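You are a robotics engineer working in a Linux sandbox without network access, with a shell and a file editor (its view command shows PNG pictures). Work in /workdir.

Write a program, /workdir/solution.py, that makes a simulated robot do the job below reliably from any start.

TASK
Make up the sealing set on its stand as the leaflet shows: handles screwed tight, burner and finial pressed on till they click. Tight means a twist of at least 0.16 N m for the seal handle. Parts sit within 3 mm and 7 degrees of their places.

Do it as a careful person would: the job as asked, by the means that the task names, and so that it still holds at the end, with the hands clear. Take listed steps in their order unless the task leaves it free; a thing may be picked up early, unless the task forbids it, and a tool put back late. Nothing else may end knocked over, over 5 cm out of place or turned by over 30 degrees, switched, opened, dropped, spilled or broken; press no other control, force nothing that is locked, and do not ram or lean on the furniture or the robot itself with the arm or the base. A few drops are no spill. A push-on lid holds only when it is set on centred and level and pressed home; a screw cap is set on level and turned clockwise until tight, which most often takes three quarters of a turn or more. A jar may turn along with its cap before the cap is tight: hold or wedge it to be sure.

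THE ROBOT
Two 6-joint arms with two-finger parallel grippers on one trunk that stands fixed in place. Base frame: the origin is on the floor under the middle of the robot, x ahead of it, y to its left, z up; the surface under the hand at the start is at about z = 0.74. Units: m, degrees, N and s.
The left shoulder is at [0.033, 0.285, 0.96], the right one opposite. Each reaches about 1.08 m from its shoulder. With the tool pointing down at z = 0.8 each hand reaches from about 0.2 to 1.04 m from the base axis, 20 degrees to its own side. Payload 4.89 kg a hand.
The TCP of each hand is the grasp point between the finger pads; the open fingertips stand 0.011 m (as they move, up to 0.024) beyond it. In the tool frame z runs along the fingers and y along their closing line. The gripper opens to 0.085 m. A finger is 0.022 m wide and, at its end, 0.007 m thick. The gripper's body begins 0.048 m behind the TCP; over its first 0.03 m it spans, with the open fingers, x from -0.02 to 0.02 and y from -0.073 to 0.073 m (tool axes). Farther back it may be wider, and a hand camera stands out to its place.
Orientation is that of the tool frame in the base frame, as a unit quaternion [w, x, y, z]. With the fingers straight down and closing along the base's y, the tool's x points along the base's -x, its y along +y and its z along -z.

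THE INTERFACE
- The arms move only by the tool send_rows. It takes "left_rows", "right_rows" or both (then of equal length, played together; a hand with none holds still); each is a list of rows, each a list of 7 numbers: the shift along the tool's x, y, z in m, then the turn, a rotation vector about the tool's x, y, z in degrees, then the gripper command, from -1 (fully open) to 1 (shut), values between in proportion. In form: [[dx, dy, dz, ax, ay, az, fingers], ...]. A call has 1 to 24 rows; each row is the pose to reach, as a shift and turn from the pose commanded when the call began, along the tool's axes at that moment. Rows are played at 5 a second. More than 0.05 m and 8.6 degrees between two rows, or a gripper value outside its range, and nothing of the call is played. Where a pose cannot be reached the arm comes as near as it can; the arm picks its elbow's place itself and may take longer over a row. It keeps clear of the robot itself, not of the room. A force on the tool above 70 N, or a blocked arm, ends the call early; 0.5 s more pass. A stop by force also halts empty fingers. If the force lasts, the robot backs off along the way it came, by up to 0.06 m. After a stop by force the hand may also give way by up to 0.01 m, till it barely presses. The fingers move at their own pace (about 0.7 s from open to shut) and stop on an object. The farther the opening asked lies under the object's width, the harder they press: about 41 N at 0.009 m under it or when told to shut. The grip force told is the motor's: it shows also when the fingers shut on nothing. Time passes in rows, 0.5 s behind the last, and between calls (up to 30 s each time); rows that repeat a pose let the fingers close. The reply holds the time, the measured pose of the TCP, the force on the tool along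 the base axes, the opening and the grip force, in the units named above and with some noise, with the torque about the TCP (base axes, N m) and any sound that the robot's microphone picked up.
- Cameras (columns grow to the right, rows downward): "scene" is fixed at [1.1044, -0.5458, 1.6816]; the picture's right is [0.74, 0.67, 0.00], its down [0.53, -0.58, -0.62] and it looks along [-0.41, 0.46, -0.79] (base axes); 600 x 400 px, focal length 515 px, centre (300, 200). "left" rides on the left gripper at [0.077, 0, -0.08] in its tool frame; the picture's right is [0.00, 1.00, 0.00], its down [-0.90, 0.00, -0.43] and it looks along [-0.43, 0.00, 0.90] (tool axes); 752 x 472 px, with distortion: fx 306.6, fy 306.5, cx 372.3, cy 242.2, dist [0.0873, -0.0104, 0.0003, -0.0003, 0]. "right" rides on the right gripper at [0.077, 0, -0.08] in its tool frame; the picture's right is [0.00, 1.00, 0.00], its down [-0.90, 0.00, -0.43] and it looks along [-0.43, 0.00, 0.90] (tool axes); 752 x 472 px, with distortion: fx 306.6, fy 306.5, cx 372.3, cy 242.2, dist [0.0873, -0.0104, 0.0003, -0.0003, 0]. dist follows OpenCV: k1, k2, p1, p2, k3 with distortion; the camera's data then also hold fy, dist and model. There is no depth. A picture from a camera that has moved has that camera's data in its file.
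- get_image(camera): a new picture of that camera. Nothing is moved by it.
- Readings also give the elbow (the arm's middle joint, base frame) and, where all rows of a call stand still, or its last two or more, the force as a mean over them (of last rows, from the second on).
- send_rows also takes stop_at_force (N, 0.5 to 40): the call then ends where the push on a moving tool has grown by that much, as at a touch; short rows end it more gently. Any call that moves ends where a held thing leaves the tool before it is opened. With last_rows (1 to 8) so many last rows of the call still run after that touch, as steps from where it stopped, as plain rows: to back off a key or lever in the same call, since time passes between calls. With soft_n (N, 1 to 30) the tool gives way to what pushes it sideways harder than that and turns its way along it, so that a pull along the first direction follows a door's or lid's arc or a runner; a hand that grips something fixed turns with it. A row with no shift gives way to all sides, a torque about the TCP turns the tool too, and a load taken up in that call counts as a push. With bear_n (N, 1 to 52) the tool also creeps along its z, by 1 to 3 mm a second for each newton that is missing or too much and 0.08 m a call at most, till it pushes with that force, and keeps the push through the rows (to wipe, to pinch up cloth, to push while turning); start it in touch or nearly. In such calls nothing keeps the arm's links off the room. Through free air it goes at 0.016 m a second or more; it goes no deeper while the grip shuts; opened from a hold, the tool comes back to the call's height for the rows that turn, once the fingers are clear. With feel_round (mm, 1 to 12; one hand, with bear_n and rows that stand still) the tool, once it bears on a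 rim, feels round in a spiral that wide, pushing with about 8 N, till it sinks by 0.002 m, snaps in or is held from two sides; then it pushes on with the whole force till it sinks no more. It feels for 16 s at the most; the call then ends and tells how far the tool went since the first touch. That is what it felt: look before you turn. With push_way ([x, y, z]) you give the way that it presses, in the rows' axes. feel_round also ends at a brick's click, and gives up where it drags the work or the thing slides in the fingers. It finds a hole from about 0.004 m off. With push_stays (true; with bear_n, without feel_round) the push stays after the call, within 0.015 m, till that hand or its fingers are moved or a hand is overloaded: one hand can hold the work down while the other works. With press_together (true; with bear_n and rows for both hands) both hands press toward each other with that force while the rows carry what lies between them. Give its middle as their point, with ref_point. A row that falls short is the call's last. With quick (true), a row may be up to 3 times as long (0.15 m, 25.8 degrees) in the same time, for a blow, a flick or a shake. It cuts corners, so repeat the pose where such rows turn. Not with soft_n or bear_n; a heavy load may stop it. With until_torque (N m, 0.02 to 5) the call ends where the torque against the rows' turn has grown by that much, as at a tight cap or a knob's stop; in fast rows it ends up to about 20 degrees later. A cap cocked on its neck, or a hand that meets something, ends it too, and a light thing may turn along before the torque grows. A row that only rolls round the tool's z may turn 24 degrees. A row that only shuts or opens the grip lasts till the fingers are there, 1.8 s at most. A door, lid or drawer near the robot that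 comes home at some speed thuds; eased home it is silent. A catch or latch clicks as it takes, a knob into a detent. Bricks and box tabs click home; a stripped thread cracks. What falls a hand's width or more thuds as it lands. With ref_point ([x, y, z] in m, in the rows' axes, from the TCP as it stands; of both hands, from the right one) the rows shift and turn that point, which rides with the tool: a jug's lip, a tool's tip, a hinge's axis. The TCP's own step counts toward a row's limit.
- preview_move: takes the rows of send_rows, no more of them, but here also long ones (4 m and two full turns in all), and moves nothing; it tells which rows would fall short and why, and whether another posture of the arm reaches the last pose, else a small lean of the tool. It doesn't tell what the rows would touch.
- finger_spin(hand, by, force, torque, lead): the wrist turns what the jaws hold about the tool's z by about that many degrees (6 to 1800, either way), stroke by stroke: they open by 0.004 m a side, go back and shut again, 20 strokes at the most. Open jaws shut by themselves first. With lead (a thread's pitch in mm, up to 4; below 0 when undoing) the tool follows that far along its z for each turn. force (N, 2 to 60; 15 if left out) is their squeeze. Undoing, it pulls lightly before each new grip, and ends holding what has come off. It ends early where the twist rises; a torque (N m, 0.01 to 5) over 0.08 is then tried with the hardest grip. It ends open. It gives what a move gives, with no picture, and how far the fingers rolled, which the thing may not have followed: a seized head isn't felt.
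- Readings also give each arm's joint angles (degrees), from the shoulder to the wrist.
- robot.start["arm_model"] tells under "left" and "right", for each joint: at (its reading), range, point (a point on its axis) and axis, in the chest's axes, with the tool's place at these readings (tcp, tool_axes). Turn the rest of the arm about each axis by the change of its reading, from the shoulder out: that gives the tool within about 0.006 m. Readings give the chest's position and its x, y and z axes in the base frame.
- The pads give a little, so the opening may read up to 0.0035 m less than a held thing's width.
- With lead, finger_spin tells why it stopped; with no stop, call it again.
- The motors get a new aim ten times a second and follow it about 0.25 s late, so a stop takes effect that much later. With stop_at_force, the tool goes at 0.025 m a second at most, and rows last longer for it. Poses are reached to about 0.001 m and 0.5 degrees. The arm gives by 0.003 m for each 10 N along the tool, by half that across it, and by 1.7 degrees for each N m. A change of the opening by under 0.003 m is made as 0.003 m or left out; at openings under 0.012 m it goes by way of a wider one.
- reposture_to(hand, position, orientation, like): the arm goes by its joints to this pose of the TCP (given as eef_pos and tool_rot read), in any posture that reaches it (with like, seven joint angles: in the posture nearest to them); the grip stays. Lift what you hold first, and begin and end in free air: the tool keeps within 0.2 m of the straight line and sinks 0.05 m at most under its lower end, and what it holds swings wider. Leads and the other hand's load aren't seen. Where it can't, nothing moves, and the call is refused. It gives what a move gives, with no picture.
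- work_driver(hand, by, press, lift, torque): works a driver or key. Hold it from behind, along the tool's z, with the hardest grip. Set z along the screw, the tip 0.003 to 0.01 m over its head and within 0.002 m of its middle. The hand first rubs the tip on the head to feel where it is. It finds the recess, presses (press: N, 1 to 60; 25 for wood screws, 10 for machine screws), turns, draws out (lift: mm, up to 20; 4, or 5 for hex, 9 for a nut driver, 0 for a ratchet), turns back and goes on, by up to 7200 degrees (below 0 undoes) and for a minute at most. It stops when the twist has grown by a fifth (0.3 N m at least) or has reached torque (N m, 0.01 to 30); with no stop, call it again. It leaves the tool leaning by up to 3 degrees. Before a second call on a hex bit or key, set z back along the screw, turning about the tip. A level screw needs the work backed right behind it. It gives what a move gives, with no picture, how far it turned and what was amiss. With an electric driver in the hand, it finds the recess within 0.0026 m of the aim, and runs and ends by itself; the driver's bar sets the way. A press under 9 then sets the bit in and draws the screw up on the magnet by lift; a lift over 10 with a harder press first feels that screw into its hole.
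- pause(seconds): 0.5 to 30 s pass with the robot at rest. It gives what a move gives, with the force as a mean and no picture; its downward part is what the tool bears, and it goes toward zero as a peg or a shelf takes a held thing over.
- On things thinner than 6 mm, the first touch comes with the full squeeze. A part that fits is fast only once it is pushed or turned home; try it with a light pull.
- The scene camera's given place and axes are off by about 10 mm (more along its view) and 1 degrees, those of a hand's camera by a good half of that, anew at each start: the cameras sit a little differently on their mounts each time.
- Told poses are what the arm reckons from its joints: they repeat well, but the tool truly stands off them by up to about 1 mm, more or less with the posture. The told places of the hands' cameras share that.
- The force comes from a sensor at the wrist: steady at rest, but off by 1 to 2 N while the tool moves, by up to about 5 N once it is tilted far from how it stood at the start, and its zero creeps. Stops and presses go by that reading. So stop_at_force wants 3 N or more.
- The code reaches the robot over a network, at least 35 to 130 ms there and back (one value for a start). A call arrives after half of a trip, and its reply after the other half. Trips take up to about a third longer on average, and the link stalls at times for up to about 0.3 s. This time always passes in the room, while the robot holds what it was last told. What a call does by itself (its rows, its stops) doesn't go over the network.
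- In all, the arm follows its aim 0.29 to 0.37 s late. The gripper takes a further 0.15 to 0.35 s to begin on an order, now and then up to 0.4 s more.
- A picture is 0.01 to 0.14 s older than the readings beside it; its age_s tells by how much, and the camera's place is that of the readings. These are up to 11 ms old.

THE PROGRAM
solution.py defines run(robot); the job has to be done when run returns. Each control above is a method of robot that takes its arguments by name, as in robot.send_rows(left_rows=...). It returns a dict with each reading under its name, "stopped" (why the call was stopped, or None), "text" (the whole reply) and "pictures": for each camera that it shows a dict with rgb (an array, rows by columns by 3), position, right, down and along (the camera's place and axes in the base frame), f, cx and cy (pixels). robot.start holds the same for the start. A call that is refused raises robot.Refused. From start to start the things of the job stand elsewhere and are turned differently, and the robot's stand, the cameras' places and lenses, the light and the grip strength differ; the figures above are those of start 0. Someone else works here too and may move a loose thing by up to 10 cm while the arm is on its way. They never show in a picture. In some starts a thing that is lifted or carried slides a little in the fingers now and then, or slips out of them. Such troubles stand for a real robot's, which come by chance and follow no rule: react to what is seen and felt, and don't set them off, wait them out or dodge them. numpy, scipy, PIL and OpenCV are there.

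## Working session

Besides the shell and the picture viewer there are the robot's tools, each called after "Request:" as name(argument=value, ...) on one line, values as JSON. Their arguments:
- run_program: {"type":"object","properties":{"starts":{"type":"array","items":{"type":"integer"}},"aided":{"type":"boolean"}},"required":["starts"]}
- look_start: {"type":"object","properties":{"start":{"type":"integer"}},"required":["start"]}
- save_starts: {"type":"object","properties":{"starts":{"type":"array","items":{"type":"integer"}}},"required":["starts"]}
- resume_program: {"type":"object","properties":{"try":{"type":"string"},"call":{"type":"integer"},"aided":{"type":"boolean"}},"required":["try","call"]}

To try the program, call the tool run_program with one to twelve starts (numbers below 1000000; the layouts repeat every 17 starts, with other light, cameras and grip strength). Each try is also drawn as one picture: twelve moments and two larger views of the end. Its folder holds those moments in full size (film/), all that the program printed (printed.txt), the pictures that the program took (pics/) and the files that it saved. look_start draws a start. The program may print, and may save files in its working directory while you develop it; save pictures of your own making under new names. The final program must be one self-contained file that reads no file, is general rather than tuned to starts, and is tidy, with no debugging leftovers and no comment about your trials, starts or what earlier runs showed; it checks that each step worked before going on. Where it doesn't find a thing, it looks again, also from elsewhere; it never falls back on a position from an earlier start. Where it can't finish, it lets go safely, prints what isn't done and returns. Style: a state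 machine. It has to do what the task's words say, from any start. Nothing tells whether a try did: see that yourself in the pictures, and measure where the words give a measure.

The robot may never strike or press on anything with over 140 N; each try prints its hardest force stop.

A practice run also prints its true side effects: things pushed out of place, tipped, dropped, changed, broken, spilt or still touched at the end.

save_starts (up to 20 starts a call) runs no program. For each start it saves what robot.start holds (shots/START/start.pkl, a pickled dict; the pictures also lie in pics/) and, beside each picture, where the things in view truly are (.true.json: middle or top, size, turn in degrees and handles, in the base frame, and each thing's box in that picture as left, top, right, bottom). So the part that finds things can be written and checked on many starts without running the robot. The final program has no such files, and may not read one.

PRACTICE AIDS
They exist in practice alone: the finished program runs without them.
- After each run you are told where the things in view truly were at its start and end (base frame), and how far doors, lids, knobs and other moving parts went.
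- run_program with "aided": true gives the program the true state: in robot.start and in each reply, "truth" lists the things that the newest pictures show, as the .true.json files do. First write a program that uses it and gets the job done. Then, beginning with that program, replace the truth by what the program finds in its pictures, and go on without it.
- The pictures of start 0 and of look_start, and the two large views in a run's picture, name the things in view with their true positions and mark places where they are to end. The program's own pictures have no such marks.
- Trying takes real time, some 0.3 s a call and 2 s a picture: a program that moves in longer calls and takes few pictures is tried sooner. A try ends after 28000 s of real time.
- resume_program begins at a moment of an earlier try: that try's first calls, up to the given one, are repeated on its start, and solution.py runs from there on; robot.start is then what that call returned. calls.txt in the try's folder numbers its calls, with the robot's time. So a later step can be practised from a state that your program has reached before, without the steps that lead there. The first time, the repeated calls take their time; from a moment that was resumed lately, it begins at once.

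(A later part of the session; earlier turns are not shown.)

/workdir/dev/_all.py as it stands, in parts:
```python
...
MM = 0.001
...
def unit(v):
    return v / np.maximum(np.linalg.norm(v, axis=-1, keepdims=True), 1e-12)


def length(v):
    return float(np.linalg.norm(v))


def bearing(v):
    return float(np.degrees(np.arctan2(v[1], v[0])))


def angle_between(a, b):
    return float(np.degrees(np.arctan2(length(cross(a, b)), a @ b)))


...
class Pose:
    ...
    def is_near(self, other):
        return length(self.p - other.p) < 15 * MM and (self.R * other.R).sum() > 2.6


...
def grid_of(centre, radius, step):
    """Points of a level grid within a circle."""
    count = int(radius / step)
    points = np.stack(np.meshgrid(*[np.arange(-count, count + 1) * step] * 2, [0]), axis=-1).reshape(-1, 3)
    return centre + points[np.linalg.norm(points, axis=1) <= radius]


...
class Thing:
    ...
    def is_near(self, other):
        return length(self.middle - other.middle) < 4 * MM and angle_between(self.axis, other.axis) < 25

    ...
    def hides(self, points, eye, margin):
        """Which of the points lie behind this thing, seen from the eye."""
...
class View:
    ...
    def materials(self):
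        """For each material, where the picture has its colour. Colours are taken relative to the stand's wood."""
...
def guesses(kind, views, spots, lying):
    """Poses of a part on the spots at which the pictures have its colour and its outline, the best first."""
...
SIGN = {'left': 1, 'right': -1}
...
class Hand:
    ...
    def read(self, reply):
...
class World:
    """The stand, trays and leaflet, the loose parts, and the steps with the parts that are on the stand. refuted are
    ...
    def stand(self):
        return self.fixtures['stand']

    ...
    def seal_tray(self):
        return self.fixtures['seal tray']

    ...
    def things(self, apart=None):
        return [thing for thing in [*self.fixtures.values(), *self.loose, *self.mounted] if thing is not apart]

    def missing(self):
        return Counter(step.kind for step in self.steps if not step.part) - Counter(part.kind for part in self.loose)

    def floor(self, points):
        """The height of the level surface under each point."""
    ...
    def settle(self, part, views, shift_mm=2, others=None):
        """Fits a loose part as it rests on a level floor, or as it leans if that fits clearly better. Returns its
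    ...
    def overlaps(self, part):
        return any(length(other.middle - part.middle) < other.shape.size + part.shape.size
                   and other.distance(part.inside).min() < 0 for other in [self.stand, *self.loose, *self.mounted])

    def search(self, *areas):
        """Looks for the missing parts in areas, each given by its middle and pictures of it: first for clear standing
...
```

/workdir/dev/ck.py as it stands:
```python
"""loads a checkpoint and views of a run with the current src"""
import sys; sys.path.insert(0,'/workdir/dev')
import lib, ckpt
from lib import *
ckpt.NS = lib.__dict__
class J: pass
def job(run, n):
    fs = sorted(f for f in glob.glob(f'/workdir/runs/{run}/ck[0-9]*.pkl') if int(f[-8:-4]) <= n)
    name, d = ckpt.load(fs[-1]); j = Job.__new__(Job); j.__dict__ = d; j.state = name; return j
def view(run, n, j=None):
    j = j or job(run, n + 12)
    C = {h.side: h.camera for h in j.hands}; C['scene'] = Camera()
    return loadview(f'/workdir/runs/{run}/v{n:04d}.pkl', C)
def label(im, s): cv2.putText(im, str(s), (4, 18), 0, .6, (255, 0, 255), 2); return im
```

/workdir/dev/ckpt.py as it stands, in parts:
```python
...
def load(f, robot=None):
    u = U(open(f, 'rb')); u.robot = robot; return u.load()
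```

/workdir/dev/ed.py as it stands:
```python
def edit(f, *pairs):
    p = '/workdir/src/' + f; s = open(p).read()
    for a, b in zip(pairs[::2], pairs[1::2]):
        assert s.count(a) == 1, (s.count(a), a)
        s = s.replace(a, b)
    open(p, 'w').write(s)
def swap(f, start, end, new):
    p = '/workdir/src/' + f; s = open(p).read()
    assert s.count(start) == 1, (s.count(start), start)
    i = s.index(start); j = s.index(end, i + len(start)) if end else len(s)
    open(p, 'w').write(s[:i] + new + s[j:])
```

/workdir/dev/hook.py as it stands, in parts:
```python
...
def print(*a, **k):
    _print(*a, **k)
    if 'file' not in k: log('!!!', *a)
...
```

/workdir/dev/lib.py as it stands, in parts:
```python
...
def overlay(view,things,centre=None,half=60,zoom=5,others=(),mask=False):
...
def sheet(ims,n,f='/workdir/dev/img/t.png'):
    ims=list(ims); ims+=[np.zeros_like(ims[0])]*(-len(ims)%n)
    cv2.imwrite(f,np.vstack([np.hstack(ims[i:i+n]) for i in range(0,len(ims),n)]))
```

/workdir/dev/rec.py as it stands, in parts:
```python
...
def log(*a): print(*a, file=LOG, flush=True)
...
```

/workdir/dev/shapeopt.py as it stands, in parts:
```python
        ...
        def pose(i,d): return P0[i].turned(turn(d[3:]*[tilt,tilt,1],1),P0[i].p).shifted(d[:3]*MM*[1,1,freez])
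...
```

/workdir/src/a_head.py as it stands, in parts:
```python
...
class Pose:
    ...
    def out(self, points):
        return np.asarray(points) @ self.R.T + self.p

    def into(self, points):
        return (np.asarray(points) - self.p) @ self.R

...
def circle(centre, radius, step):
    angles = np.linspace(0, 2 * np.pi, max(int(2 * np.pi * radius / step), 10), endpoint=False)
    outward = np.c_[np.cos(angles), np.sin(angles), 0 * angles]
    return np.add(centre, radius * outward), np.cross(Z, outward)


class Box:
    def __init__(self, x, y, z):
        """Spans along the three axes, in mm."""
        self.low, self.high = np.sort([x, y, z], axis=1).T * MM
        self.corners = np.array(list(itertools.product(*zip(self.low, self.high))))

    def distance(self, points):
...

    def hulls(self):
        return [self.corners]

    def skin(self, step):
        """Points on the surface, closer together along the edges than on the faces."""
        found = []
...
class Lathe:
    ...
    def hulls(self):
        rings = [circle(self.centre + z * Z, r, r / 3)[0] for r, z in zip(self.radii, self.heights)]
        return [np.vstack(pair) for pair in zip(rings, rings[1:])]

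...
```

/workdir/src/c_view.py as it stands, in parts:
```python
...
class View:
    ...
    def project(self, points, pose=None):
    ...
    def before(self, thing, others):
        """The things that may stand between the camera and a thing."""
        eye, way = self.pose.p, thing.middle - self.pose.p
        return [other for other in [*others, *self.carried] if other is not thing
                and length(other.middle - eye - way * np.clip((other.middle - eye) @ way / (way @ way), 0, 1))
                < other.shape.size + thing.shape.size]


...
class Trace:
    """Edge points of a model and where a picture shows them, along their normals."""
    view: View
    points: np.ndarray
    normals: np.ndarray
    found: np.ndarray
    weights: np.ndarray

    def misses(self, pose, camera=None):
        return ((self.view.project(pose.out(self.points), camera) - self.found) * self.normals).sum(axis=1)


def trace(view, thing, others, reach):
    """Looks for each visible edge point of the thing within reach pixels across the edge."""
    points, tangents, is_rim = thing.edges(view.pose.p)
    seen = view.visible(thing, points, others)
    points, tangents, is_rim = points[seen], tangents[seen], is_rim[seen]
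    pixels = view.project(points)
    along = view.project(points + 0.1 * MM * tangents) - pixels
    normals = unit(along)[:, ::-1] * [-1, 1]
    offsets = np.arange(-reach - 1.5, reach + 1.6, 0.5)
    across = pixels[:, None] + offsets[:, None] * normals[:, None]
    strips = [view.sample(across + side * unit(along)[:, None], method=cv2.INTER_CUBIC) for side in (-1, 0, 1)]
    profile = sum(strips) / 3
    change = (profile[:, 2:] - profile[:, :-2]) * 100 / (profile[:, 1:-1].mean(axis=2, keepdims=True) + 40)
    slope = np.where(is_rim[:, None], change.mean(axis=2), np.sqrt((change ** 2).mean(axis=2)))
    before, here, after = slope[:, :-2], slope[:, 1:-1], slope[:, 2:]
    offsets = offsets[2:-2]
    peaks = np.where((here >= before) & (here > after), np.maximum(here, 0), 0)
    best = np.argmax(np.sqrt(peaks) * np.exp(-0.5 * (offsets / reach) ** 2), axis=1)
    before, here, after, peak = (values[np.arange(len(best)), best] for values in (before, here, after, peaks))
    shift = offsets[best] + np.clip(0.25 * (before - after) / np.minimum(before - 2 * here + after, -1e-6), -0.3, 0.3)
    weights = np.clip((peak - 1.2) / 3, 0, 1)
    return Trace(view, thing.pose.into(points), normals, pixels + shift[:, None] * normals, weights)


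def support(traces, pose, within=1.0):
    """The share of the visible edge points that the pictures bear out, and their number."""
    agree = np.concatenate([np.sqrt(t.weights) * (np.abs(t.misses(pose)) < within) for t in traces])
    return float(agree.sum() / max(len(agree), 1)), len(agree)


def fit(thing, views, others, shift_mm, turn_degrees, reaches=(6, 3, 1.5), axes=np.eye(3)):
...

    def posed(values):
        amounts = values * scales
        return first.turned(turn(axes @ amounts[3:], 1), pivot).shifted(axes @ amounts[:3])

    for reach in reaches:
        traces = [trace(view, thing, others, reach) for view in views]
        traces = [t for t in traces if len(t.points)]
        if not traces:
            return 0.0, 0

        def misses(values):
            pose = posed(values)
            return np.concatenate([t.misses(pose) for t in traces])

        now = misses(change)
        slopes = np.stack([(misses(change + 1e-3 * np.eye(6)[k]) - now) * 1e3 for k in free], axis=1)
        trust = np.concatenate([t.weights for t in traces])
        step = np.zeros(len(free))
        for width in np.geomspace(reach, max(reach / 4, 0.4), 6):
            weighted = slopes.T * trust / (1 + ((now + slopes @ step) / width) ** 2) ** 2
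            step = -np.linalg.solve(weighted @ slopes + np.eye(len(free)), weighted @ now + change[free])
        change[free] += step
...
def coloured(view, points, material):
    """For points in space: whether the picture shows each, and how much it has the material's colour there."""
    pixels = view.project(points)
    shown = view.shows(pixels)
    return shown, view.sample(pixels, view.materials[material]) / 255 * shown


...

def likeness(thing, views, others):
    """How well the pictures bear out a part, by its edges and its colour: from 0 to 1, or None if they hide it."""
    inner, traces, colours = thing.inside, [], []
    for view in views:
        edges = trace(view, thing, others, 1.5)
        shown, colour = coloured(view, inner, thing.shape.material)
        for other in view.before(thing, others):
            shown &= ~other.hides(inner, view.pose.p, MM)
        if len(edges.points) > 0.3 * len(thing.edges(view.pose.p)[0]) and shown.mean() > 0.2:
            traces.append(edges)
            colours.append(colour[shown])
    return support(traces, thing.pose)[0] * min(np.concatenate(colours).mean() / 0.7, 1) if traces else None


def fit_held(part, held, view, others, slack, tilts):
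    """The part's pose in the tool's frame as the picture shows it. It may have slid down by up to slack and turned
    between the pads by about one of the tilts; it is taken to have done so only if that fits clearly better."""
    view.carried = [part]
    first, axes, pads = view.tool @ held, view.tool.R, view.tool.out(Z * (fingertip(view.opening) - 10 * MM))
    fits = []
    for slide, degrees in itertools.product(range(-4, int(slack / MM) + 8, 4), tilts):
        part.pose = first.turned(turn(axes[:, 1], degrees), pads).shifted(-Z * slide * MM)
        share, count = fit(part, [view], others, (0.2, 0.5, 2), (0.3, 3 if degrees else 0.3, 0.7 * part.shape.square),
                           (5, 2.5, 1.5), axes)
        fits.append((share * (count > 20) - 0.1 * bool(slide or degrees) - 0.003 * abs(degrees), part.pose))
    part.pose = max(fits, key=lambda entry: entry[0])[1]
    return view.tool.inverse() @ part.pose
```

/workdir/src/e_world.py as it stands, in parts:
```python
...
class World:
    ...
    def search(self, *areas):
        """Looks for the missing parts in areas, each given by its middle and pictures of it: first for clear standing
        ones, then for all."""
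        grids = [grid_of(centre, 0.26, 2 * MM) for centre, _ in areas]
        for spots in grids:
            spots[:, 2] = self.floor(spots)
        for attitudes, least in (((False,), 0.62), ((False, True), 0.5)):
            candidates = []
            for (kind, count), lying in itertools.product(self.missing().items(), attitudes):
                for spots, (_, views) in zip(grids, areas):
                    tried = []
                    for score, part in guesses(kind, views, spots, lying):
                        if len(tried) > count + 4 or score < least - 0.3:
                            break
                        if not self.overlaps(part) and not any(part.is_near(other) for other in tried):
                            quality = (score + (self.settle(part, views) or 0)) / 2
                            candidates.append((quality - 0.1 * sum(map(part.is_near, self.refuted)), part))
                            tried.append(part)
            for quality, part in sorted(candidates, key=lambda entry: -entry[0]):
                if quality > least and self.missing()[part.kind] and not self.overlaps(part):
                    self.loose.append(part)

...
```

View /workdir/dev/img/t.png

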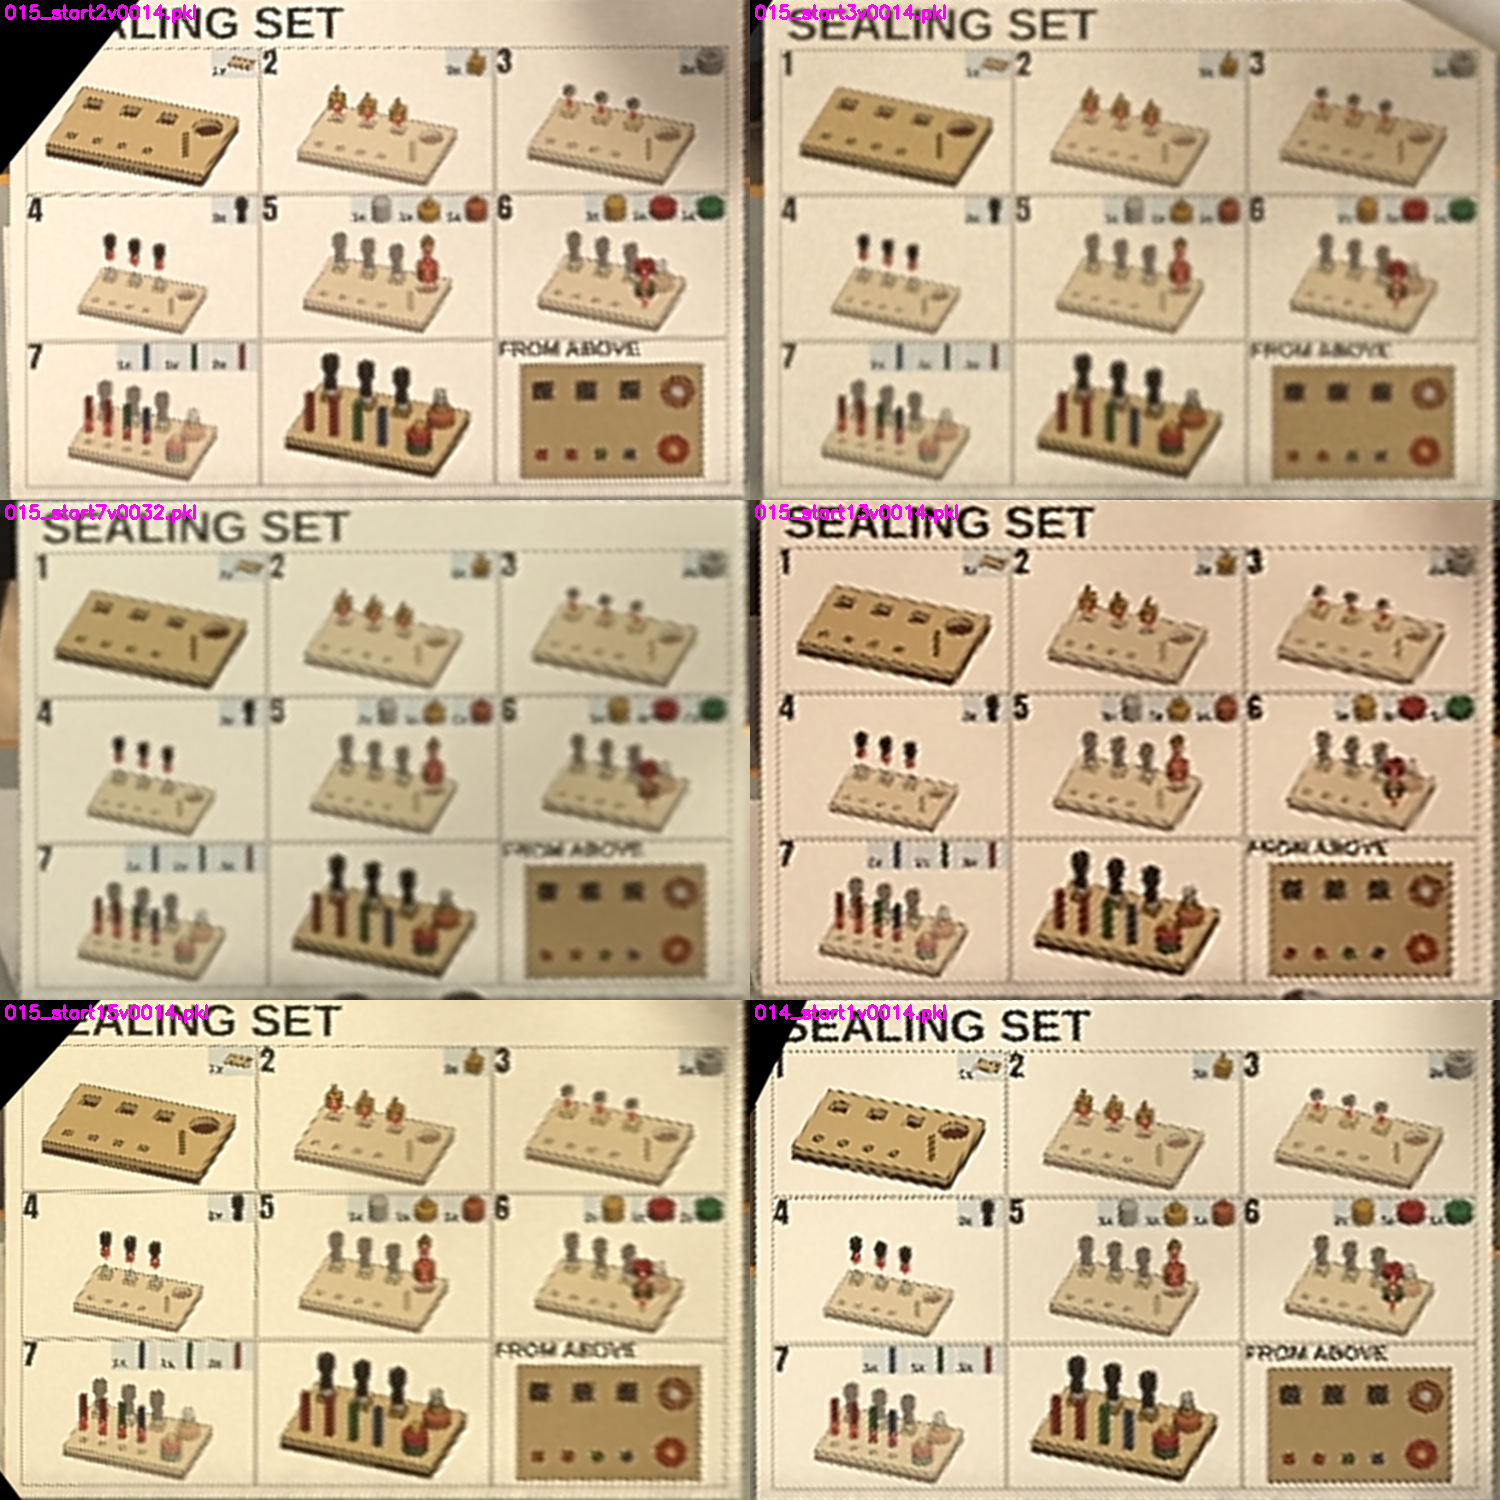

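```bash
cd /workdir/dev && python - <<'E'
from ed import *
edit('c_view.py',
'''    """Edge points of a model and where a picture shows them, along their normals."""
    view: View
    points: np.ndarray
''','''    """Edge points of a model, whether they run along its axis, and where a picture shows them along their normals."""
    view: View
    points: np.ndarray
    lengthwise: np.ndarray
''',
'''    return Trace(view, thing.pose.into(points), normals, pixels + shift[:, None] * normals, weights)
''','''    return Trace(view, thing.pose.into(points), np.abs(tangents @ thing.axis) > 0.5, normals,
                 pixels + shift[:, None] * normals, weights)
''',
'''    def misses(self, pose, camera=None):
        return ((self.view.project(pose.out(self.points), camera) - self.found) * self.normals).sum(axis=1)
''','''    def misses(self, pose, camera=None):
        return ((self.view.project(pose.out(self.points), camera) - self.found) * self.normals).sum(axis=1)

    def agreement(self, pose, within=1.0):
        return np.sqrt(self.weights) * (np.abs(self.misses(pose)) < within)
''',
'''    agree = np.concatenate([np.sqrt(t.weights) * (np.abs(t.misses(pose)) < within) for t in traces])
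''','''    agree = np.concatenate([t.agreement(pose, within) for t in traces])
''',
'''    return support(traces, thing.pose)[0] * min(np.concatenate(colours).mean() / 0.7, 1) if traces else None
''','''    if not traces:
        return None
    agree = np.concatenate([t.agreement(thing.pose) for t in traces])
    ends = agree[~np.concatenate([t.lengthwise for t in traces])]
    edges = min(agree.mean(), (ends.sum() + 2 * agree.mean()) / (len(ends) + 2))
    return float(edges * min(np.concatenate(colours).mean() / 0.7, 1))
''',
'''    """How well the pictures bear out a part, by its edges and its colour: from 0 to 1, or None if they hide it."""
''','''    """How well the pictures bear out a part's edges, those across its axis in particular, and its colour: from 0 to 1,
    or None if they hide it."""
''')
edit('a_head.py','''    def hulls(self):
        return [self.corners]

''','','''        self.corners = np.array(list(itertools.product(*zip(self.low, self.high))))
''','','''    def hulls(self):
        rings = [circle(self.centre + z * Z, r, r / 3)[0] for r, z in zip(self.radii, self.heights)]
        return [np.vstack(pair) for pair in zip(rings, rings[1:])]

''','')
E
grep -n "\.corners\|hulls" ../src/*.py | cut -c1-150; python t_chk.py | awk '!/^0/ || $(NF-4)<0.6 || $6<0.6'
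```

```text
../src/c_view.py:30:        planes, self.hulls = [], []
../src/c_view.py:35:            self.hulls.append(np.array([(x, y, -behind) for x in (left, right) for y, behind in outline]) * MM)
../src/c_view.py:38:        self.corners = np.vstack(self.hulls)
../src/c_view.py:87:            for hull in hand.hulls[:hand.finger_count + 1]:
../src/e_world.py:163:        corners = tool.out(hand.corners)
../src/e_world.py:167:        low, high = hand.corners.min(axis=0) - MARGIN, hand.corners.max(axis=0) + MARGIN
../src/f_plan.py:181:        corners = grasp.tool.out(gripper(grasp.width).corners)
015_start13 baton 1 (red) 370 0.58 0.57 [-0.19  0.37 -0.16]
015_start13 baton 4 (blue) 457 0.64 0.59 [ 0.35  0.15 -1.35]
015_start2 baton 3 (green) 419 0.71 0.56 [-0.52  0.1   0.1 ]
015_start3 baton 1 (red) 352 0.00 0.24 [ 0.06 -0.07 -1.6 ]
015_start5 baton 1 (red) 435 0.42 0.60 [-0.32 -0.68 -1.04]
015_start5 baton 2 (red) 460 0.53 0.55 [1.26 0.1  1.53]
015_start5 baton 4 (blue) 486 0.12 0.21 [ 0.02 -0.05  0.01]
015_start7 baton 3 (green) 429 0.45 0.37 [-0.57  0.09 -0.19]
015_start7 baton 4 (blue) 474 0.53 0.34 [4.48 0.67 2.33]
015_start9 baton 2 (red) 393 0.00 0.40 [0.32 0.43 2.43]
die [0.69 0.8  0.86] [0.57 0.7  0.83]
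ferrule [0.7  0.77 0.91] [0.77 0.79 0.91]
handle [0.69 0.84 0.92] [0.63 0.78 0.89]
lamp [0.78 0.82 0.88] [0.75 0.76 0.84]
burner [0.8  0.81 0.86] [0.8  0.81 0.87]
snuffer [0.91 0.92 0.97] [0.88 0.91 0.95]
green spool [0.9  0.92 0.95] [0.87 0.88 0.96]
red spool [0.86 0.88 0.9 ] [0.85 0.85 0.87]
finial [0.3  0.49 0.56] [0.7  0.71 0.81]
red baton [0.   0.34 0.76] [0.24 0.52 0.69]
green baton [0.45 0.56 0.81] [0.37 0.48 0.78]
blue baton [0.12 0.37 0.75] [0.21 0.29 0.7 ]
```

```bash
cd /workdir/dev && python - <<'E'
from ed import *
edit('c_view.py',
'''    """Edge points of a model, whether they run along its axis, and where a picture shows them along their normals."""
    view: View
    points: np.ndarray
    lengthwise: np.ndarray
''','''    """Edge points of a model and where a picture shows them, along their normals."""
    view: View
    points: np.ndarray
''',
'''    return Trace(view, thing.pose.into(points), np.abs(tangents @ thing.axis) > 0.5, normals,
                 pixels + shift[:, None] * normals, weights)
''','''    return Trace(view, thing.pose.into(points), normals, pixels + shift[:, None] * normals, weights)
''')
swap('c_view.py','def likeness(','def fit_held(','''def likeness(thing, views, others):
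    """How well the pictures bear out a part's edges, those of its ends in particular, and its colour: from 0 to 1, or
    None if they hide it."""
    inner, found = thing.inside, []
    for view in views:
        edges = trace(view, thing, others, 1.5)
        shown, colour = coloured(view, inner, thing.shape.material)
        for other in view.before(thing, others):
            shown &= ~other.hides(inner, view.pose.p, MM)
        if len(edges.points) > 0.3 * len(thing.edges(view.pose.p)[0]) and shown.mean() > 0.2:
            along = unit(view.project(thing.middle + MM * thing.axis) - view.project(thing.middle))
            agree = edges.agreement(thing.pose)
            found.append((agree, agree[np.abs(edges.normals @ along) > 0.7], colour[shown]))
    if not found:
        return None
    agree, ends, colour = (np.concatenate(each) for each in zip(*found))
    return float(min(agree.mean(), (ends.sum() + 2 * agree.mean()) / (len(ends) + 2)) * min(colour.mean() / 0.7, 1))


''')
E
python t_chk.py | awk '!/^0/ || $(NF-4)<0.6 || $6<0.6'
```

```text
015_start13 baton 2 (red) 415 0.56 0.57 [-3.29  0.73 -4.24]
015_start13 baton 4 (blue) 457 0.64 0.59 [ 0.35  0.15 -1.35]
015_start2 baton 3 (green) 419 0.55 0.56 [-0.52  0.1   0.1 ]
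015_start3 baton 1 (red) 352 0.00 0.24 [ 0.06 -0.07 -1.6 ]
015_start5 baton 2 (red) 460 0.56 0.55 [1.26 0.1  1.53]
015_start5 baton 4 (blue) 486 0.15 0.21 [ 0.02 -0.05  0.01]
015_start7 baton 3 (green) 429 0.35 0.37 [-0.57  0.09 -0.19]
015_start7 baton 4 (blue) 474 0.32 0.34 [4.48 0.67 2.33]
015_start9 baton 2 (red) 393 0.00 0.40 [0.32 0.43 2.43]
die [0.58 0.73 0.84] [0.57 0.7  0.83]
ferrule [0.68 0.76 0.9 ] [0.77 0.79 0.91]
handle [0.62 0.8  0.91] [0.63 0.78 0.89]
lamp [0.76 0.76 0.87] [0.75 0.76 0.84]
burner [0.77 0.79 0.82] [0.8  0.81 0.87]
snuffer [0.89 0.91 0.97] [0.88 0.91 0.95]
green spool [0.85 0.88 0.95] [0.87 0.88 0.96]
red spool [0.84 0.87 0.9 ] [0.85 0.85 0.87]
finial [0.26 0.5  0.58] [0.7  0.71 0.81]
red baton [0.   0.45 0.74] [0.24 0.52 0.69]
green baton [0.35 0.47 0.81] [0.37 0.48 0.78]
blue baton [0.15 0.25 0.71] [0.21 0.29 0.7 ]
```

```bash
cd /workdir/dev && cat > t_world.py <<'E'
"""repeats the part search on the survey pictures of runs"""
from ck import *
import re
for f in sorted(glob.glob(f'/workdir/runs/{sys.argv[1]}/log.txt')):
    run=f.split('/')[-2]; L=open(f).read(); m=re.search(r'== CHOOSE \[\] after call (\d+)',L)
    j=job(run,int(m[1])); W=j.world; old=W.loose; W.loose=[]
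    pics=[(int(n),c) for n,c in re.findall(r'#(\d+) picture (left|right)',L[:m.start()])][-16:]
    V={c:[view(run,n,j) for n,cc in pics if cc==c] for c in SIGN}
    Q=[]; s0=World.settle
    def st(self,part,*a,**k):
        r=s0(self,part,*a,**k); Q.append((part,r or 0)); return r
    World.settle=st; t0=time.time()
    W.search((W.seal_tray.pose.p,V['right'][:1]+V['right'][5:]),(W.stand.pose.p,V['left'][1:5]),(W.fixtures['lamp tray'].pose.p,V['left'][:1]+V['left'][5:]))
    World.settle=s0
    good=sorted((round(r,2),p.kind) for p,r in Q if p in W.loose)[:3]
    bad=sorted((round(r,2),p.kind,round(p.tilt)) for p,r in Q if not any(length(p.middle-o.middle)<.012 and o.kind==p.kind for o in W.loose))[-2:]
    diff=[(p.kind,round(p.tilt)) for p in W.loose if not any(p.is_near(o) and p.kind==o.kind for o in old)]
    print(run,'%.0fs'%(time.time()-t0),'missing',dict(W.missing()),'new',diff,'lowest',good,'best false',bad,[(p.kind,round(p.tilt,1)) for p in W.loose if p.tilt>1.5],flush=True)
E
export OMP_NUM_THREADS=1; (python t_world.py '014_*' > /tmp/a.txt &  python t_world.py '015_*' > /tmp/b.txt; wait); cat /tmp/a.txt /tmp/b.txt
```

```text
015_start13 7s missing {} new [('green baton', 0)] lowest [(0.7, 'green baton'), (0.73, 'red baton'), (0.78, 'blue baton')] best false [(0.62, 'finial', 0), (0.69, 'finial', 0)] []
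015_start15 15s missing {} new [] lowest [(0.66, 'ferrule'), (0.81, 'red baton'), (0.83, 'green baton')] best false [(0.6, 'finial', 0), (0.67, 'snuffer', 0)] [('handle', 86.0)]
015_start2 18s missing {} new [] lowest [(0.68, 'red baton'), (0.71, 'red baton'), (0.78, 'handle')] best false [(0.59, 'snuffer', 0), (0.65, 'finial', 6)] [('handle', 86.0)]
015_start3 8s missing {} new [] lowest [(0.66, 'red baton'), (0.69, 'green baton'), (0.76, 'blue baton')] best false [(0.6, 'snuffer', 0), (0.69, 'finial', 0)] []
015_start5 14s missing {} new [] lowest [(0.54, 'blue baton'), (0.72, 'green baton'), (0.75, 'red baton')] best false [(0.56, 'finial', 0), (0.61, 'handle', 180)] [('handle', 86.0)]
015_start7 22s missing {} new [('red baton', 0)] lowest [(0.53, 'green baton'), (0.61, 'red baton'), (0.75, 'red baton')] best false [(0.61, 'finial', 0), (0.68, 'finial', 0)] [('handle', 86.0)]
015_start8 19s missing {} new [] lowest [(0.7, 'red baton'), (0.75, 'blue baton'), (0.78, 'red baton')] best false [(0.51, 'finial', 0), (0.68, 'snuffer', 4)] [('handle', 86.0)]
015_start9 36s missing {} new [] lowest [(0.6, 'snuffer'), (0.67, 'red baton'), (0.73, 'burner')] best false [(0.69, 'snuffer', 0), (0.69, 'snuffer', 0)] [('handle', 86.0)]Traceback (most recent call last):
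  File "/workdir/dev/t_world.py", line 13, in <module>
    W.search((W.seal_tray.pose.p,V['right'][:1]+V['right'][5:]),(W.stand.pose.p,V['left'][1:5]),(W.fixtures['lamp tray'].pose.p,V['left'][:1]+V['left'][5:]))
    ~~~~~~~~^^^^^^^^^^^^^^^^^^^^^^^^^^^^^^^^^^^^^^^^^^^^^^^^^^^^^^^^^^^^^^^^^^^^^^^^^^^^^^^^^^^^^^^^^^^^^^^^^^^^^^^^^^^^^^^^^^^^^^^^^^^^^^^^^^^^^^^^^^^^^^^^^
  File "/workdir/dev/_all.py", line 1146, in search
    candidates.append((quality - 0.1 * sum(map(part.is_near, self.refuted)), part))
                                                             ^^^^^^^^^^^^
AttributeError: 'World' object has no attribute 'refuted'
```

```bash
cd /workdir/dev && cat >> t_world.py <<'E'
    if diff:
        T=W.fixtures['lamp tray'].pose
        for name,ps in(('old',old),('new',W.loose)): print('   ',name,[(p.kind[:3],np.round(T.into(p.pose.p)*1000).tolist(),round(p.tilt)) for p in ps if 'baton' in p.kind])
E
sed -i 's/W.loose=\[\]$/W.loose=[]; W.refuted=[]/' t_world.py; export OMP_NUM_THREADS=1; (python t_world.py '014_*' > /tmp/a.txt &  (python t_world.py '015_start13'; python t_world.py '015_start7') > /tmp/b.txt; wait); cat /tmp/a.txt /tmp/b.txt; grep -A25 "blue baton nearby" ../runs/015_start13/log.txt | grep -v "^#" | cut -c1-150 | head -20
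```

```text
014_start0 14s missing {} new [] lowest [(0.6, 'handle'), (0.72, 'handle'), (0.8, 'green baton')] best false [(0.62, 'snuffer', 0), (0.68, 'finial', 0)] [('handle', 86.0)]
014_start1 18s missing {} new [] lowest [(0.67, 'blue baton'), (0.7, 'red baton'), (0.79, 'green baton')] best false [(0.66, 'snuffer', 3), (0.7, 'die', 0)] [('handle', 86.0)]
014_start12 20s missing {} new [] lowest [(0.67, 'handle'), (0.8, 'handle'), (0.8, 'red baton')] best false [(0.59, 'snuffer', 0), (0.66, 'finial', 0)] [('handle', 86.0)]
014_start14 7s missing {} new [] lowest [(0.68, 'red baton'), (0.72, 'green baton'), (0.74, 'blue baton')] best false [(0.57, 'snuffer', 0), (0.63, 'finial', 0)] []
015_start13 6s missing {} new [('green baton', 0)] lowest [(0.7, 'green baton'), (0.73, 'red baton'), (0.78, 'blue baton')] best false [(0.62, 'finial', 0), (0.69, 'finial', 0)] []
    old [('blu', [-83.0, 21.0, 5.0], 0), ('gre', [-87.0, -60.0, 5.0], 0), ('red', [-83.0, 63.0, 5.0], 0), ('red', [-83.0, -20.0, 5.0], 0)]
    new [('blu', [-83.0, 21.0, 5.0], 0), ('red', [-83.0, 63.0, 5.0], 0), ('gre', [-84.0, -63.0, 5.0], 0), ('red', [-83.0, -20.0, 5.0], 0)]
015_start7 21s missing {} new [('red baton', 0)] lowest [(0.53, 'green baton'), (0.61, 'red baton'), (0.75, 'red baton')] best false [(0.61, 'finial', 0), (0.68, 'finial', 0)] [('handle', 86.0)]
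    old [('gre', [-86.0, -53.0, 5.0], 0), ('blu', [-83.0, 21.0, 5.0], 0), ('red', [-80.0, -33.0, 5.0], 0), ('red', [-82.0, 63.0, 5.0], 0)]
    new [('blu', [-83.0, 21.0, 5.0], 0), ('gre', [-86.0, -53.0, 5.0], 0), ('red', [-83.0, -21.0, 5.0], 0), ('red', [-82.0, 63.0, 5.0], 0)]
!!! burner, APPROACH: a blue baton nearby is not where it was
== RECOVER [burner] after call 263
== FIND [burner] after call 265
   find_tray 0.1s: lamp tray True [691.41 187.52 740.  ] tilt 0.0 az 0 yaw 4.5
   settle 0.1s: red spool like 0.93 d=[-0.62  0.23  0.  ] tilt 0
   settle 0.0s: snuffer like 0.86 d=[-0.46  0.37  0.  ] tilt 0
   settle 0.0s: burner like 0.91 d=[-0.28  0.47  0.  ] tilt 0
   settle 0.0s: blue baton like 0.76 d=[-0.07 -0.8   0.  ] tilt 0
   settle 0.0s: green baton like 0.53 d=[ 3.3 -1.2  0. ] tilt 0
   settle 0.0s: red baton like 0.73 d=[-0.16 -0.42  0.  ] tilt 0
   settle 0.0s: red baton like 0.74 d=[-1.48  0.53  0.  ] tilt 0
   search 0.0s missing {}
== CHOOSE [burner] after call 271
== PLAN [burner] after call 271
   plan_step 0.4s: right cost 2.9 pitch 0 tip [0. 0. 4.] open 35.0 final True pick [678.77 191.35 745.  ] tilt 0.0 az 0 yaw -15.0 goal [693.33  20.92 
== APPROACH [burner] after call 271
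```

```bash
cd /workdir/dev && python - <<'E'
from ck import *
import re
ims=[]
for run in ('015_start7','015_start13'):
    L=open(f'/workdir/runs/{run}/log.txt').read(); m=re.search(r'== CHOOSE \[\] after call (\d+)',L)
    j=job(run,int(m[1])); W=j.world
    pics=[int(n) for n,c in re.findall(r'#(\d+) picture (left)',L[:m.start()])][-8:]
    B=[p for p in W.loose if 'baton' in p.kind]
    for n in pics[:1]+pics[5:]:
        v=view(run,n,j); ims.append(label(overlay(v,B,np.mean([b.middle for b in B],axis=0),130,1.5,W.things()),n))
sheet(ims,4)
E
```

```text
(no output)
```

View /workdir/dev/img/t.png

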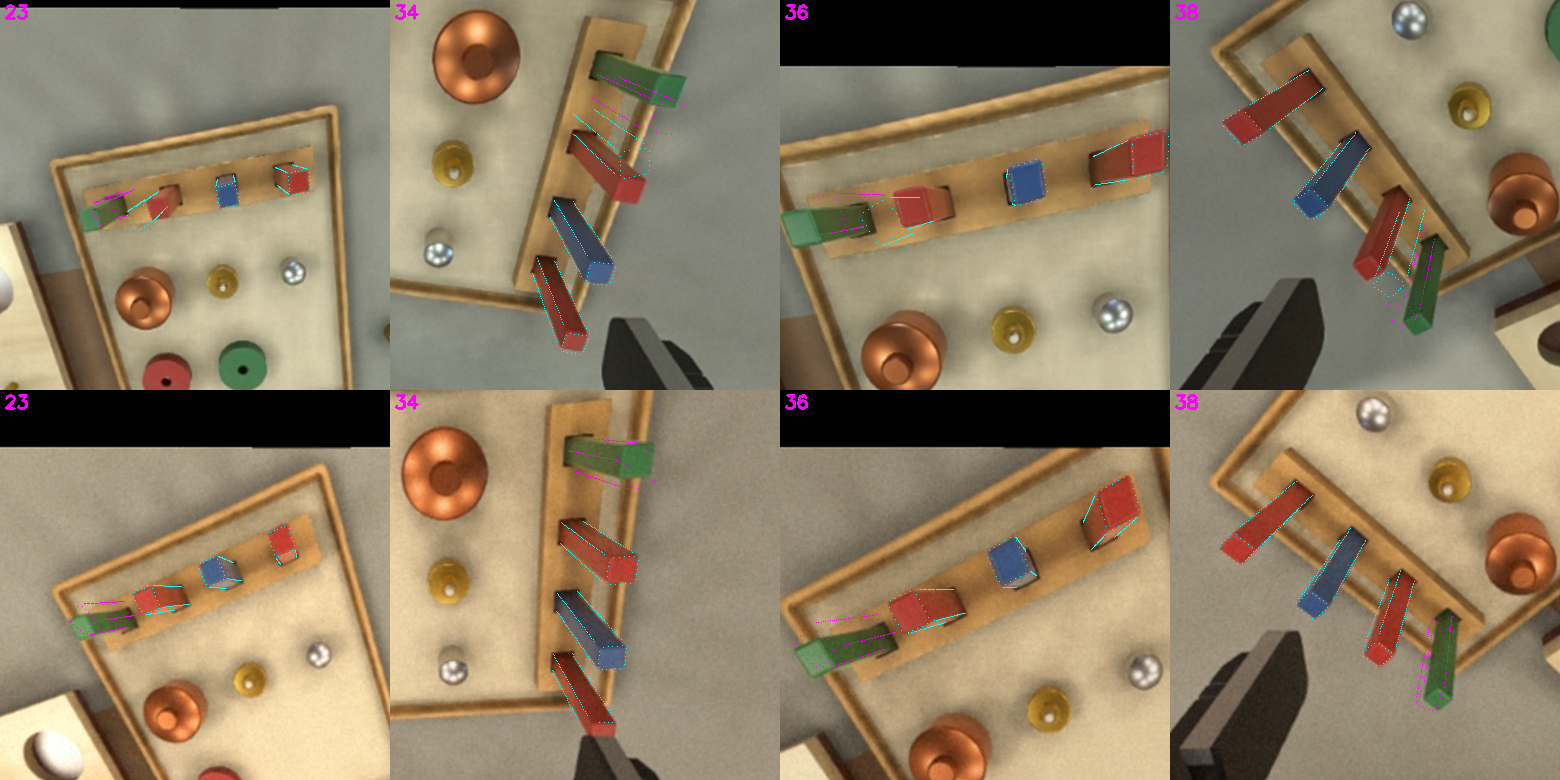

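```bash
cd /workdir/dev && cat > t2.py <<'E'
from ck import *
import re
run='015_start7'
L=open(f'/workdir/runs/{run}/log.txt').read(); m=re.search(r'== CHOOSE \[\] after call (\d+)',L)
j=job(run,int(m[1])); W=j.world; W.loose=[]
pics=[int(n) for n,c in re.findall(r'#(\d+) picture (left)',L[:m.start()])][-8:]
V=[view(run,n,j) for n in pics[:1]+pics[5:]]
T=W.fixtures['lamp tray'].pose
spots=grid_of(T.p,.26,2*MM); spots[:,2]=W.floor(spots)
for kind in ('green baton','red baton'):
  for sc,p in guesses(kind,V,spots,False)[:12]:
    a=T.into(p.pose.p)*1000; y=bearing((T.R.T@p.pose.R)[:,0])%90; o=W.overlaps(p); l=W.settle(p,V)
    print(kind,'%.2f'%sc,a,'%.0f'%y,o,'->',T.into(p.pose.p)*1000,'%.0f'%(bearing((T.R.T@p.pose.R)[:,0])%90),l,[likeness(p,[v],W.things()) for v in V])
E
python t2.py
```

```text
green baton 0.44 [-83.64 -61.85   5.  ] 79 False -> [-83.   -62.99   5.  ] 89 0.5193396210670471 [0.7811183929443359, 0.2925764322280884, 0.7666666507720947, 0.3164091110229492]
green baton 0.43 [-83.69 -63.84   5.  ] 89 False -> [-82.75 -63.07   5.  ] 1 0.6056963801383972 [0.7804062962532043, 0.5372253060340881, 0.8222222328186035, 0.38065415620803833]
green baton 0.39 [-81.69 -63.9    5.  ] 9 False -> [-82.69 -63.11   5.  ] 2 0.6053720116615295 [0.8030836582183838, 0.5379155278205872, 0.7777777910232544, 0.42232608795166016]
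green baton 0.37 [-83.64 -61.85   5.  ] 69 False -> [-83.53 -62.78   5.  ] 85 0.521830677986145 [0.6968446373939514, 0.2627309262752533, 0.7222222089767456, 0.32492074370384216]
green baton 0.30 [-81.69 -63.9    5.  ] 19 False -> [-82.65 -63.15   5.  ] 3 0.6128865480422974 [0.8087984919548035, 0.565927267074585, 0.8320000171661377, 0.42084139585494995]
green baton 0.27 [-81.59 -59.9    5.  ] 29 False -> [-81.17 -60.91   5.  ] 22 0.4329521954059601 [0.35815849510146375, 0.2834818363189697, 0.37259700894355774, 0.5693185329437256]
green baton 0.27 [-79.59 -59.95   5.  ] 49 False -> [-80.03 -59.97   5.  ] 41 0.324600487947464 [0.27491382924782465, 0.37829944491386414, 0.30082617177222504, 0.26462918519973755]
green baton 0.25 [-79.59 -59.95   5.  ] 39 False -> [-80.64 -60.1    5.  ] 29 0.3688601851463318 [0.1964931269410034, 0.4385666847229004, 0.5475599102992349, 0.27989012002944946]
green baton 0.25 [-83.69 -63.84   5.  ] 59 False -> [-83.62 -63.19   5.  ] 72 0.5016064047813416 [0.5972061968380392, 0.2947924733161926, 0.4057067036628723, 0.43278399109840393]
green baton 0.24 [-83.95 -73.84   5.  ] 79 False -> [-84.28 -73.85   5.  ] 83 0.21804610207350864 [0.2055770489077337, 0.0, 0.3753390610218048, 0.40307149788533564]
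green baton 0.20 [-83.95 -73.84   5.  ] 89 False -> [-83.84 -74.41   5.  ] 88 0.19344655366315372 [0.20150436524032997, 0.0, 0.5289499163627625, 0.09267585831367506]
red baton 0.42 [-82.36  64.16   5.  ] 89 False -> [-82.27  63.39   5.  ] 88 0.6085585355758667 [0.8422702550888062, 0.3660000264644623, 0.6203703880310059, 0.5611111521720886]
red baton 0.40 [-82.41  62.16   5.  ] 9 False -> [-82.28  62.96   5.  ] 3 0.6081752181053162 [0.7189193367958069, 0.30933332443237305, 0.5184397101402283, 0.7314814925193787]
red baton 0.36 [-82.54 -19.86   5.  ] 79 False -> [-82.58 -20.57   5.  ] 86 0.7525809407234192 [0.7349457740783691, 0.4426666796207428, 0.8050455842103684, 0.721640408039093]
red baton 0.34 [-82.54 -19.86   5.  ] 9 False -> [-82.4  -20.92   5.  ] 5 0.7633471488952637 [0.9169859290122986, 0.51251620054245, 0.7577975825669953, 0.7357955574989319]
red baton 0.34 [-82.54 -19.86   5.  ] 89 False -> [-82.29 -20.85   5.  ] 2 0.7242773175239563 [0.874437153339386, 0.5260000228881836, 0.7472896327654016, 0.5990133285522461]
red baton 0.34 [-82.36  64.16   5.  ] 79 False -> [-82.26  63.4    5.  ] 87 0.5437895059585571 [0.8260775208473206, 0.1957647055387497, 0.6777777671813965, 0.6533333659172058]
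red baton 0.30 [-82.41  62.16   5.  ] 19 False -> [-82.71  63.13   5.  ] 4 0.5844482183456421 [0.6290944814682007, 0.20333333313465118, 0.7277777791023254, 0.5673333406448364]
red baton 0.29 [-84.54 -19.81   5.  ] 19 False -> [-83.23 -21.28   5.  ] 10 0.626671552658081 [0.7134985327720642, 0.5734099745750427, 0.6024888221875878, 0.3885290324687958]
red baton 0.27 [-84.6  -21.81   5.  ] 69 False -> [-83.62 -20.46   5.  ] 76 0.5487774014472961 [0.5883905747357538, 0.2302524298429489, 0.7002710947361205, 0.49777963757514954]
red baton 0.26 [-80.55 -19.91   5.  ] 49 False -> [-81.39 -19.91   5.  ] 53 0.5087908506393433 [0.5457267798051871, 0.5101109147071838, 0.30306898191141435, 0.5800452828407288]
red baton 0.25 [-84.54 -19.81   5.  ] 29 False -> [-84.38 -19.75   5.  ] 32 0.482575923204422 [0.5019630473751531, 0.26904019713401794, 0.2910037372057945, 0.6162591576576233]
red baton 0.25 [-84.31  66.22   5.  ] 59 False -> [-84.48  66.08   5.  ] 64 0.29000452160835266 [0.37813510348952256, 0.18663279712200165, 0.3880024248568708, 0.20905102789402008]
```

```bash
cd /workdir/dev && python - <<'E'
from ed import *
edit('e_world.py','''        grids = [grid_of(centre, 0.26, 2 * MM) for centre, _ in areas]
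        for spots in grids:
            spots[:, 2] = self.floor(spots)
''','''        grids, centres = [], cKDTree([centre[:2] for centre, _ in areas])
        for k, (centre, _) in enumerate(areas):
            spots = grid_of(centre, 0.26, 2 * MM)
            spots[:, 2] = self.floor(spots)
            grids.append(spots[centres.query(spots[:, :2])[1] == k])
''')
E
cat > t_q.py <<'E'
"""qualities of true and of free-standing false candidates in the survey pictures"""
from ck import *
import re
for f in sorted(glob.glob(f'/workdir/runs/{sys.argv[1]}/log.txt'))[int(sys.argv[2])::2]:
    run=f.split('/')[-2]; L=open(f).read(); m=re.search(r'== CHOOSE \[\] after call (\d+)',L)
    j=job(run,int(m[1])); W=j.world; W.loose=[]; W.refuted=[]
    pics=[(int(n),c) for n,c in re.findall(r'#(\d+) picture (left|right)',L[:m.start()])][-16:]
    V={c:[view(run,n,j) for n,cc in pics if cc==c] for c in SIGN}
    A=(W.seal_tray.pose.p,V['right'][:1]+V['right'][5:]),(W.stand.pose.p,V['left'][1:5]),(W.fixtures['lamp tray'].pose.p,V['left'][:1]+V['left'][5:])
    t0=time.time(); W.search(*A); dt=time.time()-t0; real=W.loose; W.loose=[]; rows=[]
    tree=cKDTree([a[0][:2] for a in A])
    for k,(c,views) in enumerate(A):
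        spots=grid_of(c,.26,2*MM); spots[:,2]=W.floor(spots); spots=spots[tree.query(spots[:,:2])[1]==k]
        for kind in {p.kind for p in real}:
            for lying in (False,True):
                tried=[]
                for sc,p in guesses(kind,views,spots,lying):
                    true=any(o.kind==kind and length(o.middle-p.middle)<4*MM and angle_between(o.axis,p.axis)<20 for o in real)
                    W.loose=real; over=W.overlaps(p); W.loose=[]
                    if (over and not true) or any(p.is_near(o) for o in tried) or len(tried)>7: continue
                    tried.append(p); rows.append((kind,true,sc,W.settle(p,views) or 0,lying))
    pickle.dump(rows,open(f'/tmp/q_{run}.pkl','wb'))
    T=W.fixtures['lamp tray'].pose
    print(run,'%.0fs'%dt,len(real),sorted(np.round(T.into(p.pose.p)*1000)[:2].tolist()[::-1] for p in real if 'baton' in p.kind),flush=True)
E
export OMP_NUM_THREADS=1; time (python t_q.py '01[45]_*' 0 &  python t_q.py '01[45]_*' 1; wait); python - <<'E'
import glob,pickle,numpy as np
np.set_printoptions(precision=2,suppress=True,linewidth=200)
R=[r for f in glob.glob('/tmp/q_*') for r in pickle.load(open(f,'rb'))]
for k in sorted({r[0] for r in R}):
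    t=np.array([r[2:4] for r in R if r[0]==k and r[1]]); f=np.array([r[2:4] for r in R if r[0]==k and not r[1]]+[(0,0)])
    print(k,len(t),len(f),'true lowest',t[np.argsort(t.sum(1))[:3]].ravel(),'false highest',f[np.argsort(-f.sum(1))[:3]].ravel())
E
```

```text
014_start0 9s 19 [[-63.0, -83.0], [-21.0, -83.0], [21.0, -83.0], [63.0, -83.0]]
014_start1 11s 19 [[-63.0, -83.0], [-21.0, -83.0], [21.0, -84.0], [63.0, -83.0]]
014_start14 6s 19 [[-63.0, -82.0], [-21.0, -82.0], [21.0, -82.0], [63.0, -82.0]]
014_start12 14s 19 [[-63.0, -83.0], [-21.0, -83.0], [21.0, -83.0], [63.0, -83.0]]
015_start15 10s 19 [[-63.0, -83.0], [-21.0, -83.0], [21.0, -83.0], [63.0, -83.0]]
015_start13 5s 19 [[-63.0, -84.0], [-20.0, -83.0], [21.0, -83.0], [63.0, -83.0]]
015_start3 5s 19 [[-63.0, -83.0], [-21.0, -83.0], [21.0, -82.0], [63.0, -82.0]]
015_start2 13s 19 [[-63.0, -83.0], [-21.0, -84.0], [21.0, -83.0], [63.0, -83.0]]
015_start5 13s 18 [[-63.0, -83.0], [-21.0, -83.0], [21.0, -84.0], [63.0, -83.0]]
015_start7 16s 18 [[-21.0, -83.0], [21.0, -83.0], [63.0, -82.0]]
015_start8 11s 19 [[-62.0, -82.0], [-21.0, -82.0], [21.0, -82.0], [63.0, -83.0]]
015_start9 24s 19 [[-63.0, -83.0], [-21.0, -83.0], [21.0, -84.0], [62.0, -83.0]]
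blue baton 12 2 true lowest [0.55 0.54 0.51 0.67 0.48 0.75] false highest [0.24 0.01 0.   0.  ]
burner 11 4 true lowest [0.37 0.73 0.45 0.81 0.44 0.89] false highest [0.22 0.   0.19 0.   0.18 0.  ]
die 36 7 true lowest [0.56 0.79 0.59 0.79 0.55 0.84] false highest [0.2  0.15 0.19 0.12 0.18 0.13]
ferrule 36 325 true lowest [0.75 0.66 0.63 0.85 0.55 0.96] false highest [0.31 0.89 0.24 0.7  0.35 0.58]
finial 12 21 true lowest [0.61 0.81 0.65 0.81 0.59 0.92] false highest [0.41 0.5  0.33 0.47 0.47 0.31]
green baton 11 5 true lowest [0.44 0.76 0.49 0.72 0.5  0.73] false highest [0.38 0.28 0.26 0.21 0.29 0.04]
green spool 12 26 true lowest [0.72 0.98 0.75 0.98 0.8  0.94] false highest [0.21 0.21 0.22 0.2  0.31 0.  ]
handle 36 205 true lowest [0.61 0.6  0.56 0.77 0.62 0.72] false highest [0.41 0.59 0.39 0.61 0.38 0.58]
lamp 12 22 true lowest [0.74 0.8  0.73 0.84 0.75 0.88] false highest [0.29 0.19 0.21 0.13 0.22 0.06]
red baton 24 26 true lowest [0.42 0.61 0.37 0.67 0.41 0.68] false highest [0.36 0.39 0.26 0.24 0.18 0.21]
red spool 12 121 true lowest [0.75 0.99 0.82 0.95 0.84 0.97] false highest [0.52 0.24 0.46 0.26 0.51 0.2 ]
snuffer 12 390 true lowest [0.62 0.6  0.53 0.9  0.56 0.92] false highest [0.31 0.65 0.3  0.61 0.28 0.64]
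real	4m24.860s
user	8m24.895s
sys	0m0.428s
```

```bash
cd /workdir/dev && cat > t2.py <<'E'
from ck import *
import re
run='015_start5'
L=open(f'/workdir/runs/{run}/log.txt').read(); m=re.search(r'== CHOOSE \[\] after call (\d+)',L)
j=job(run,int(m[1])); W=j.world; B=[p for p in W.loose if p.kind=='burner']; W.loose=[]
pics=[int(n) for n,c in re.findall(r'#(\d+) picture (left)',L[:m.start()])][-8:]
V=[view(run,n,j) for n in pics[:1]+pics[5:]]
T=W.fixtures['lamp tray'].pose
spots=grid_of(T.p,.26,2*MM); spots[:,2]=W.floor(spots)
print(T.into(B[0].pose.p)*1000,likeness(B[0],V,W.things()))
for sc,p in guesses('burner',V,spots,False)[:5]:
    a=T.into(p.pose.p)*1000; l=W.settle(p,V)
    print('%.2f'%sc,a,'->',T.into(p.pose.p)*1000,l)
ims=[overlay(v,B,B[0].middle,40,4) for v in V]
for v in V:
    v.rgb=np.dstack([v.materials['brass']]*3).astype(np.float32); ims.append(overlay(v,B,B[0].middle,40,4))
sheet(ims,4)
E
python t2.py
```

```text
[ -76.52 -149.84    0.  ] 0.5623483047142108
0.41 [ -74.93 -144.35    0.  ] -> [ -75.03 -145.77    0.  ] 0.2644256563936642
0.33 [100.89  57.81   5.  ] -> [101.71  57.22   5.  ] 0.3260477320203241
0.31 [ -75.74 -138.08    0.  ] -> [ -76.66 -140.63    0.  ] 0.3303435077362803
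0.22 [105.96  62.94   5.  ] -> [105.56  62.95   5.  ] 0.39520803939183535
```

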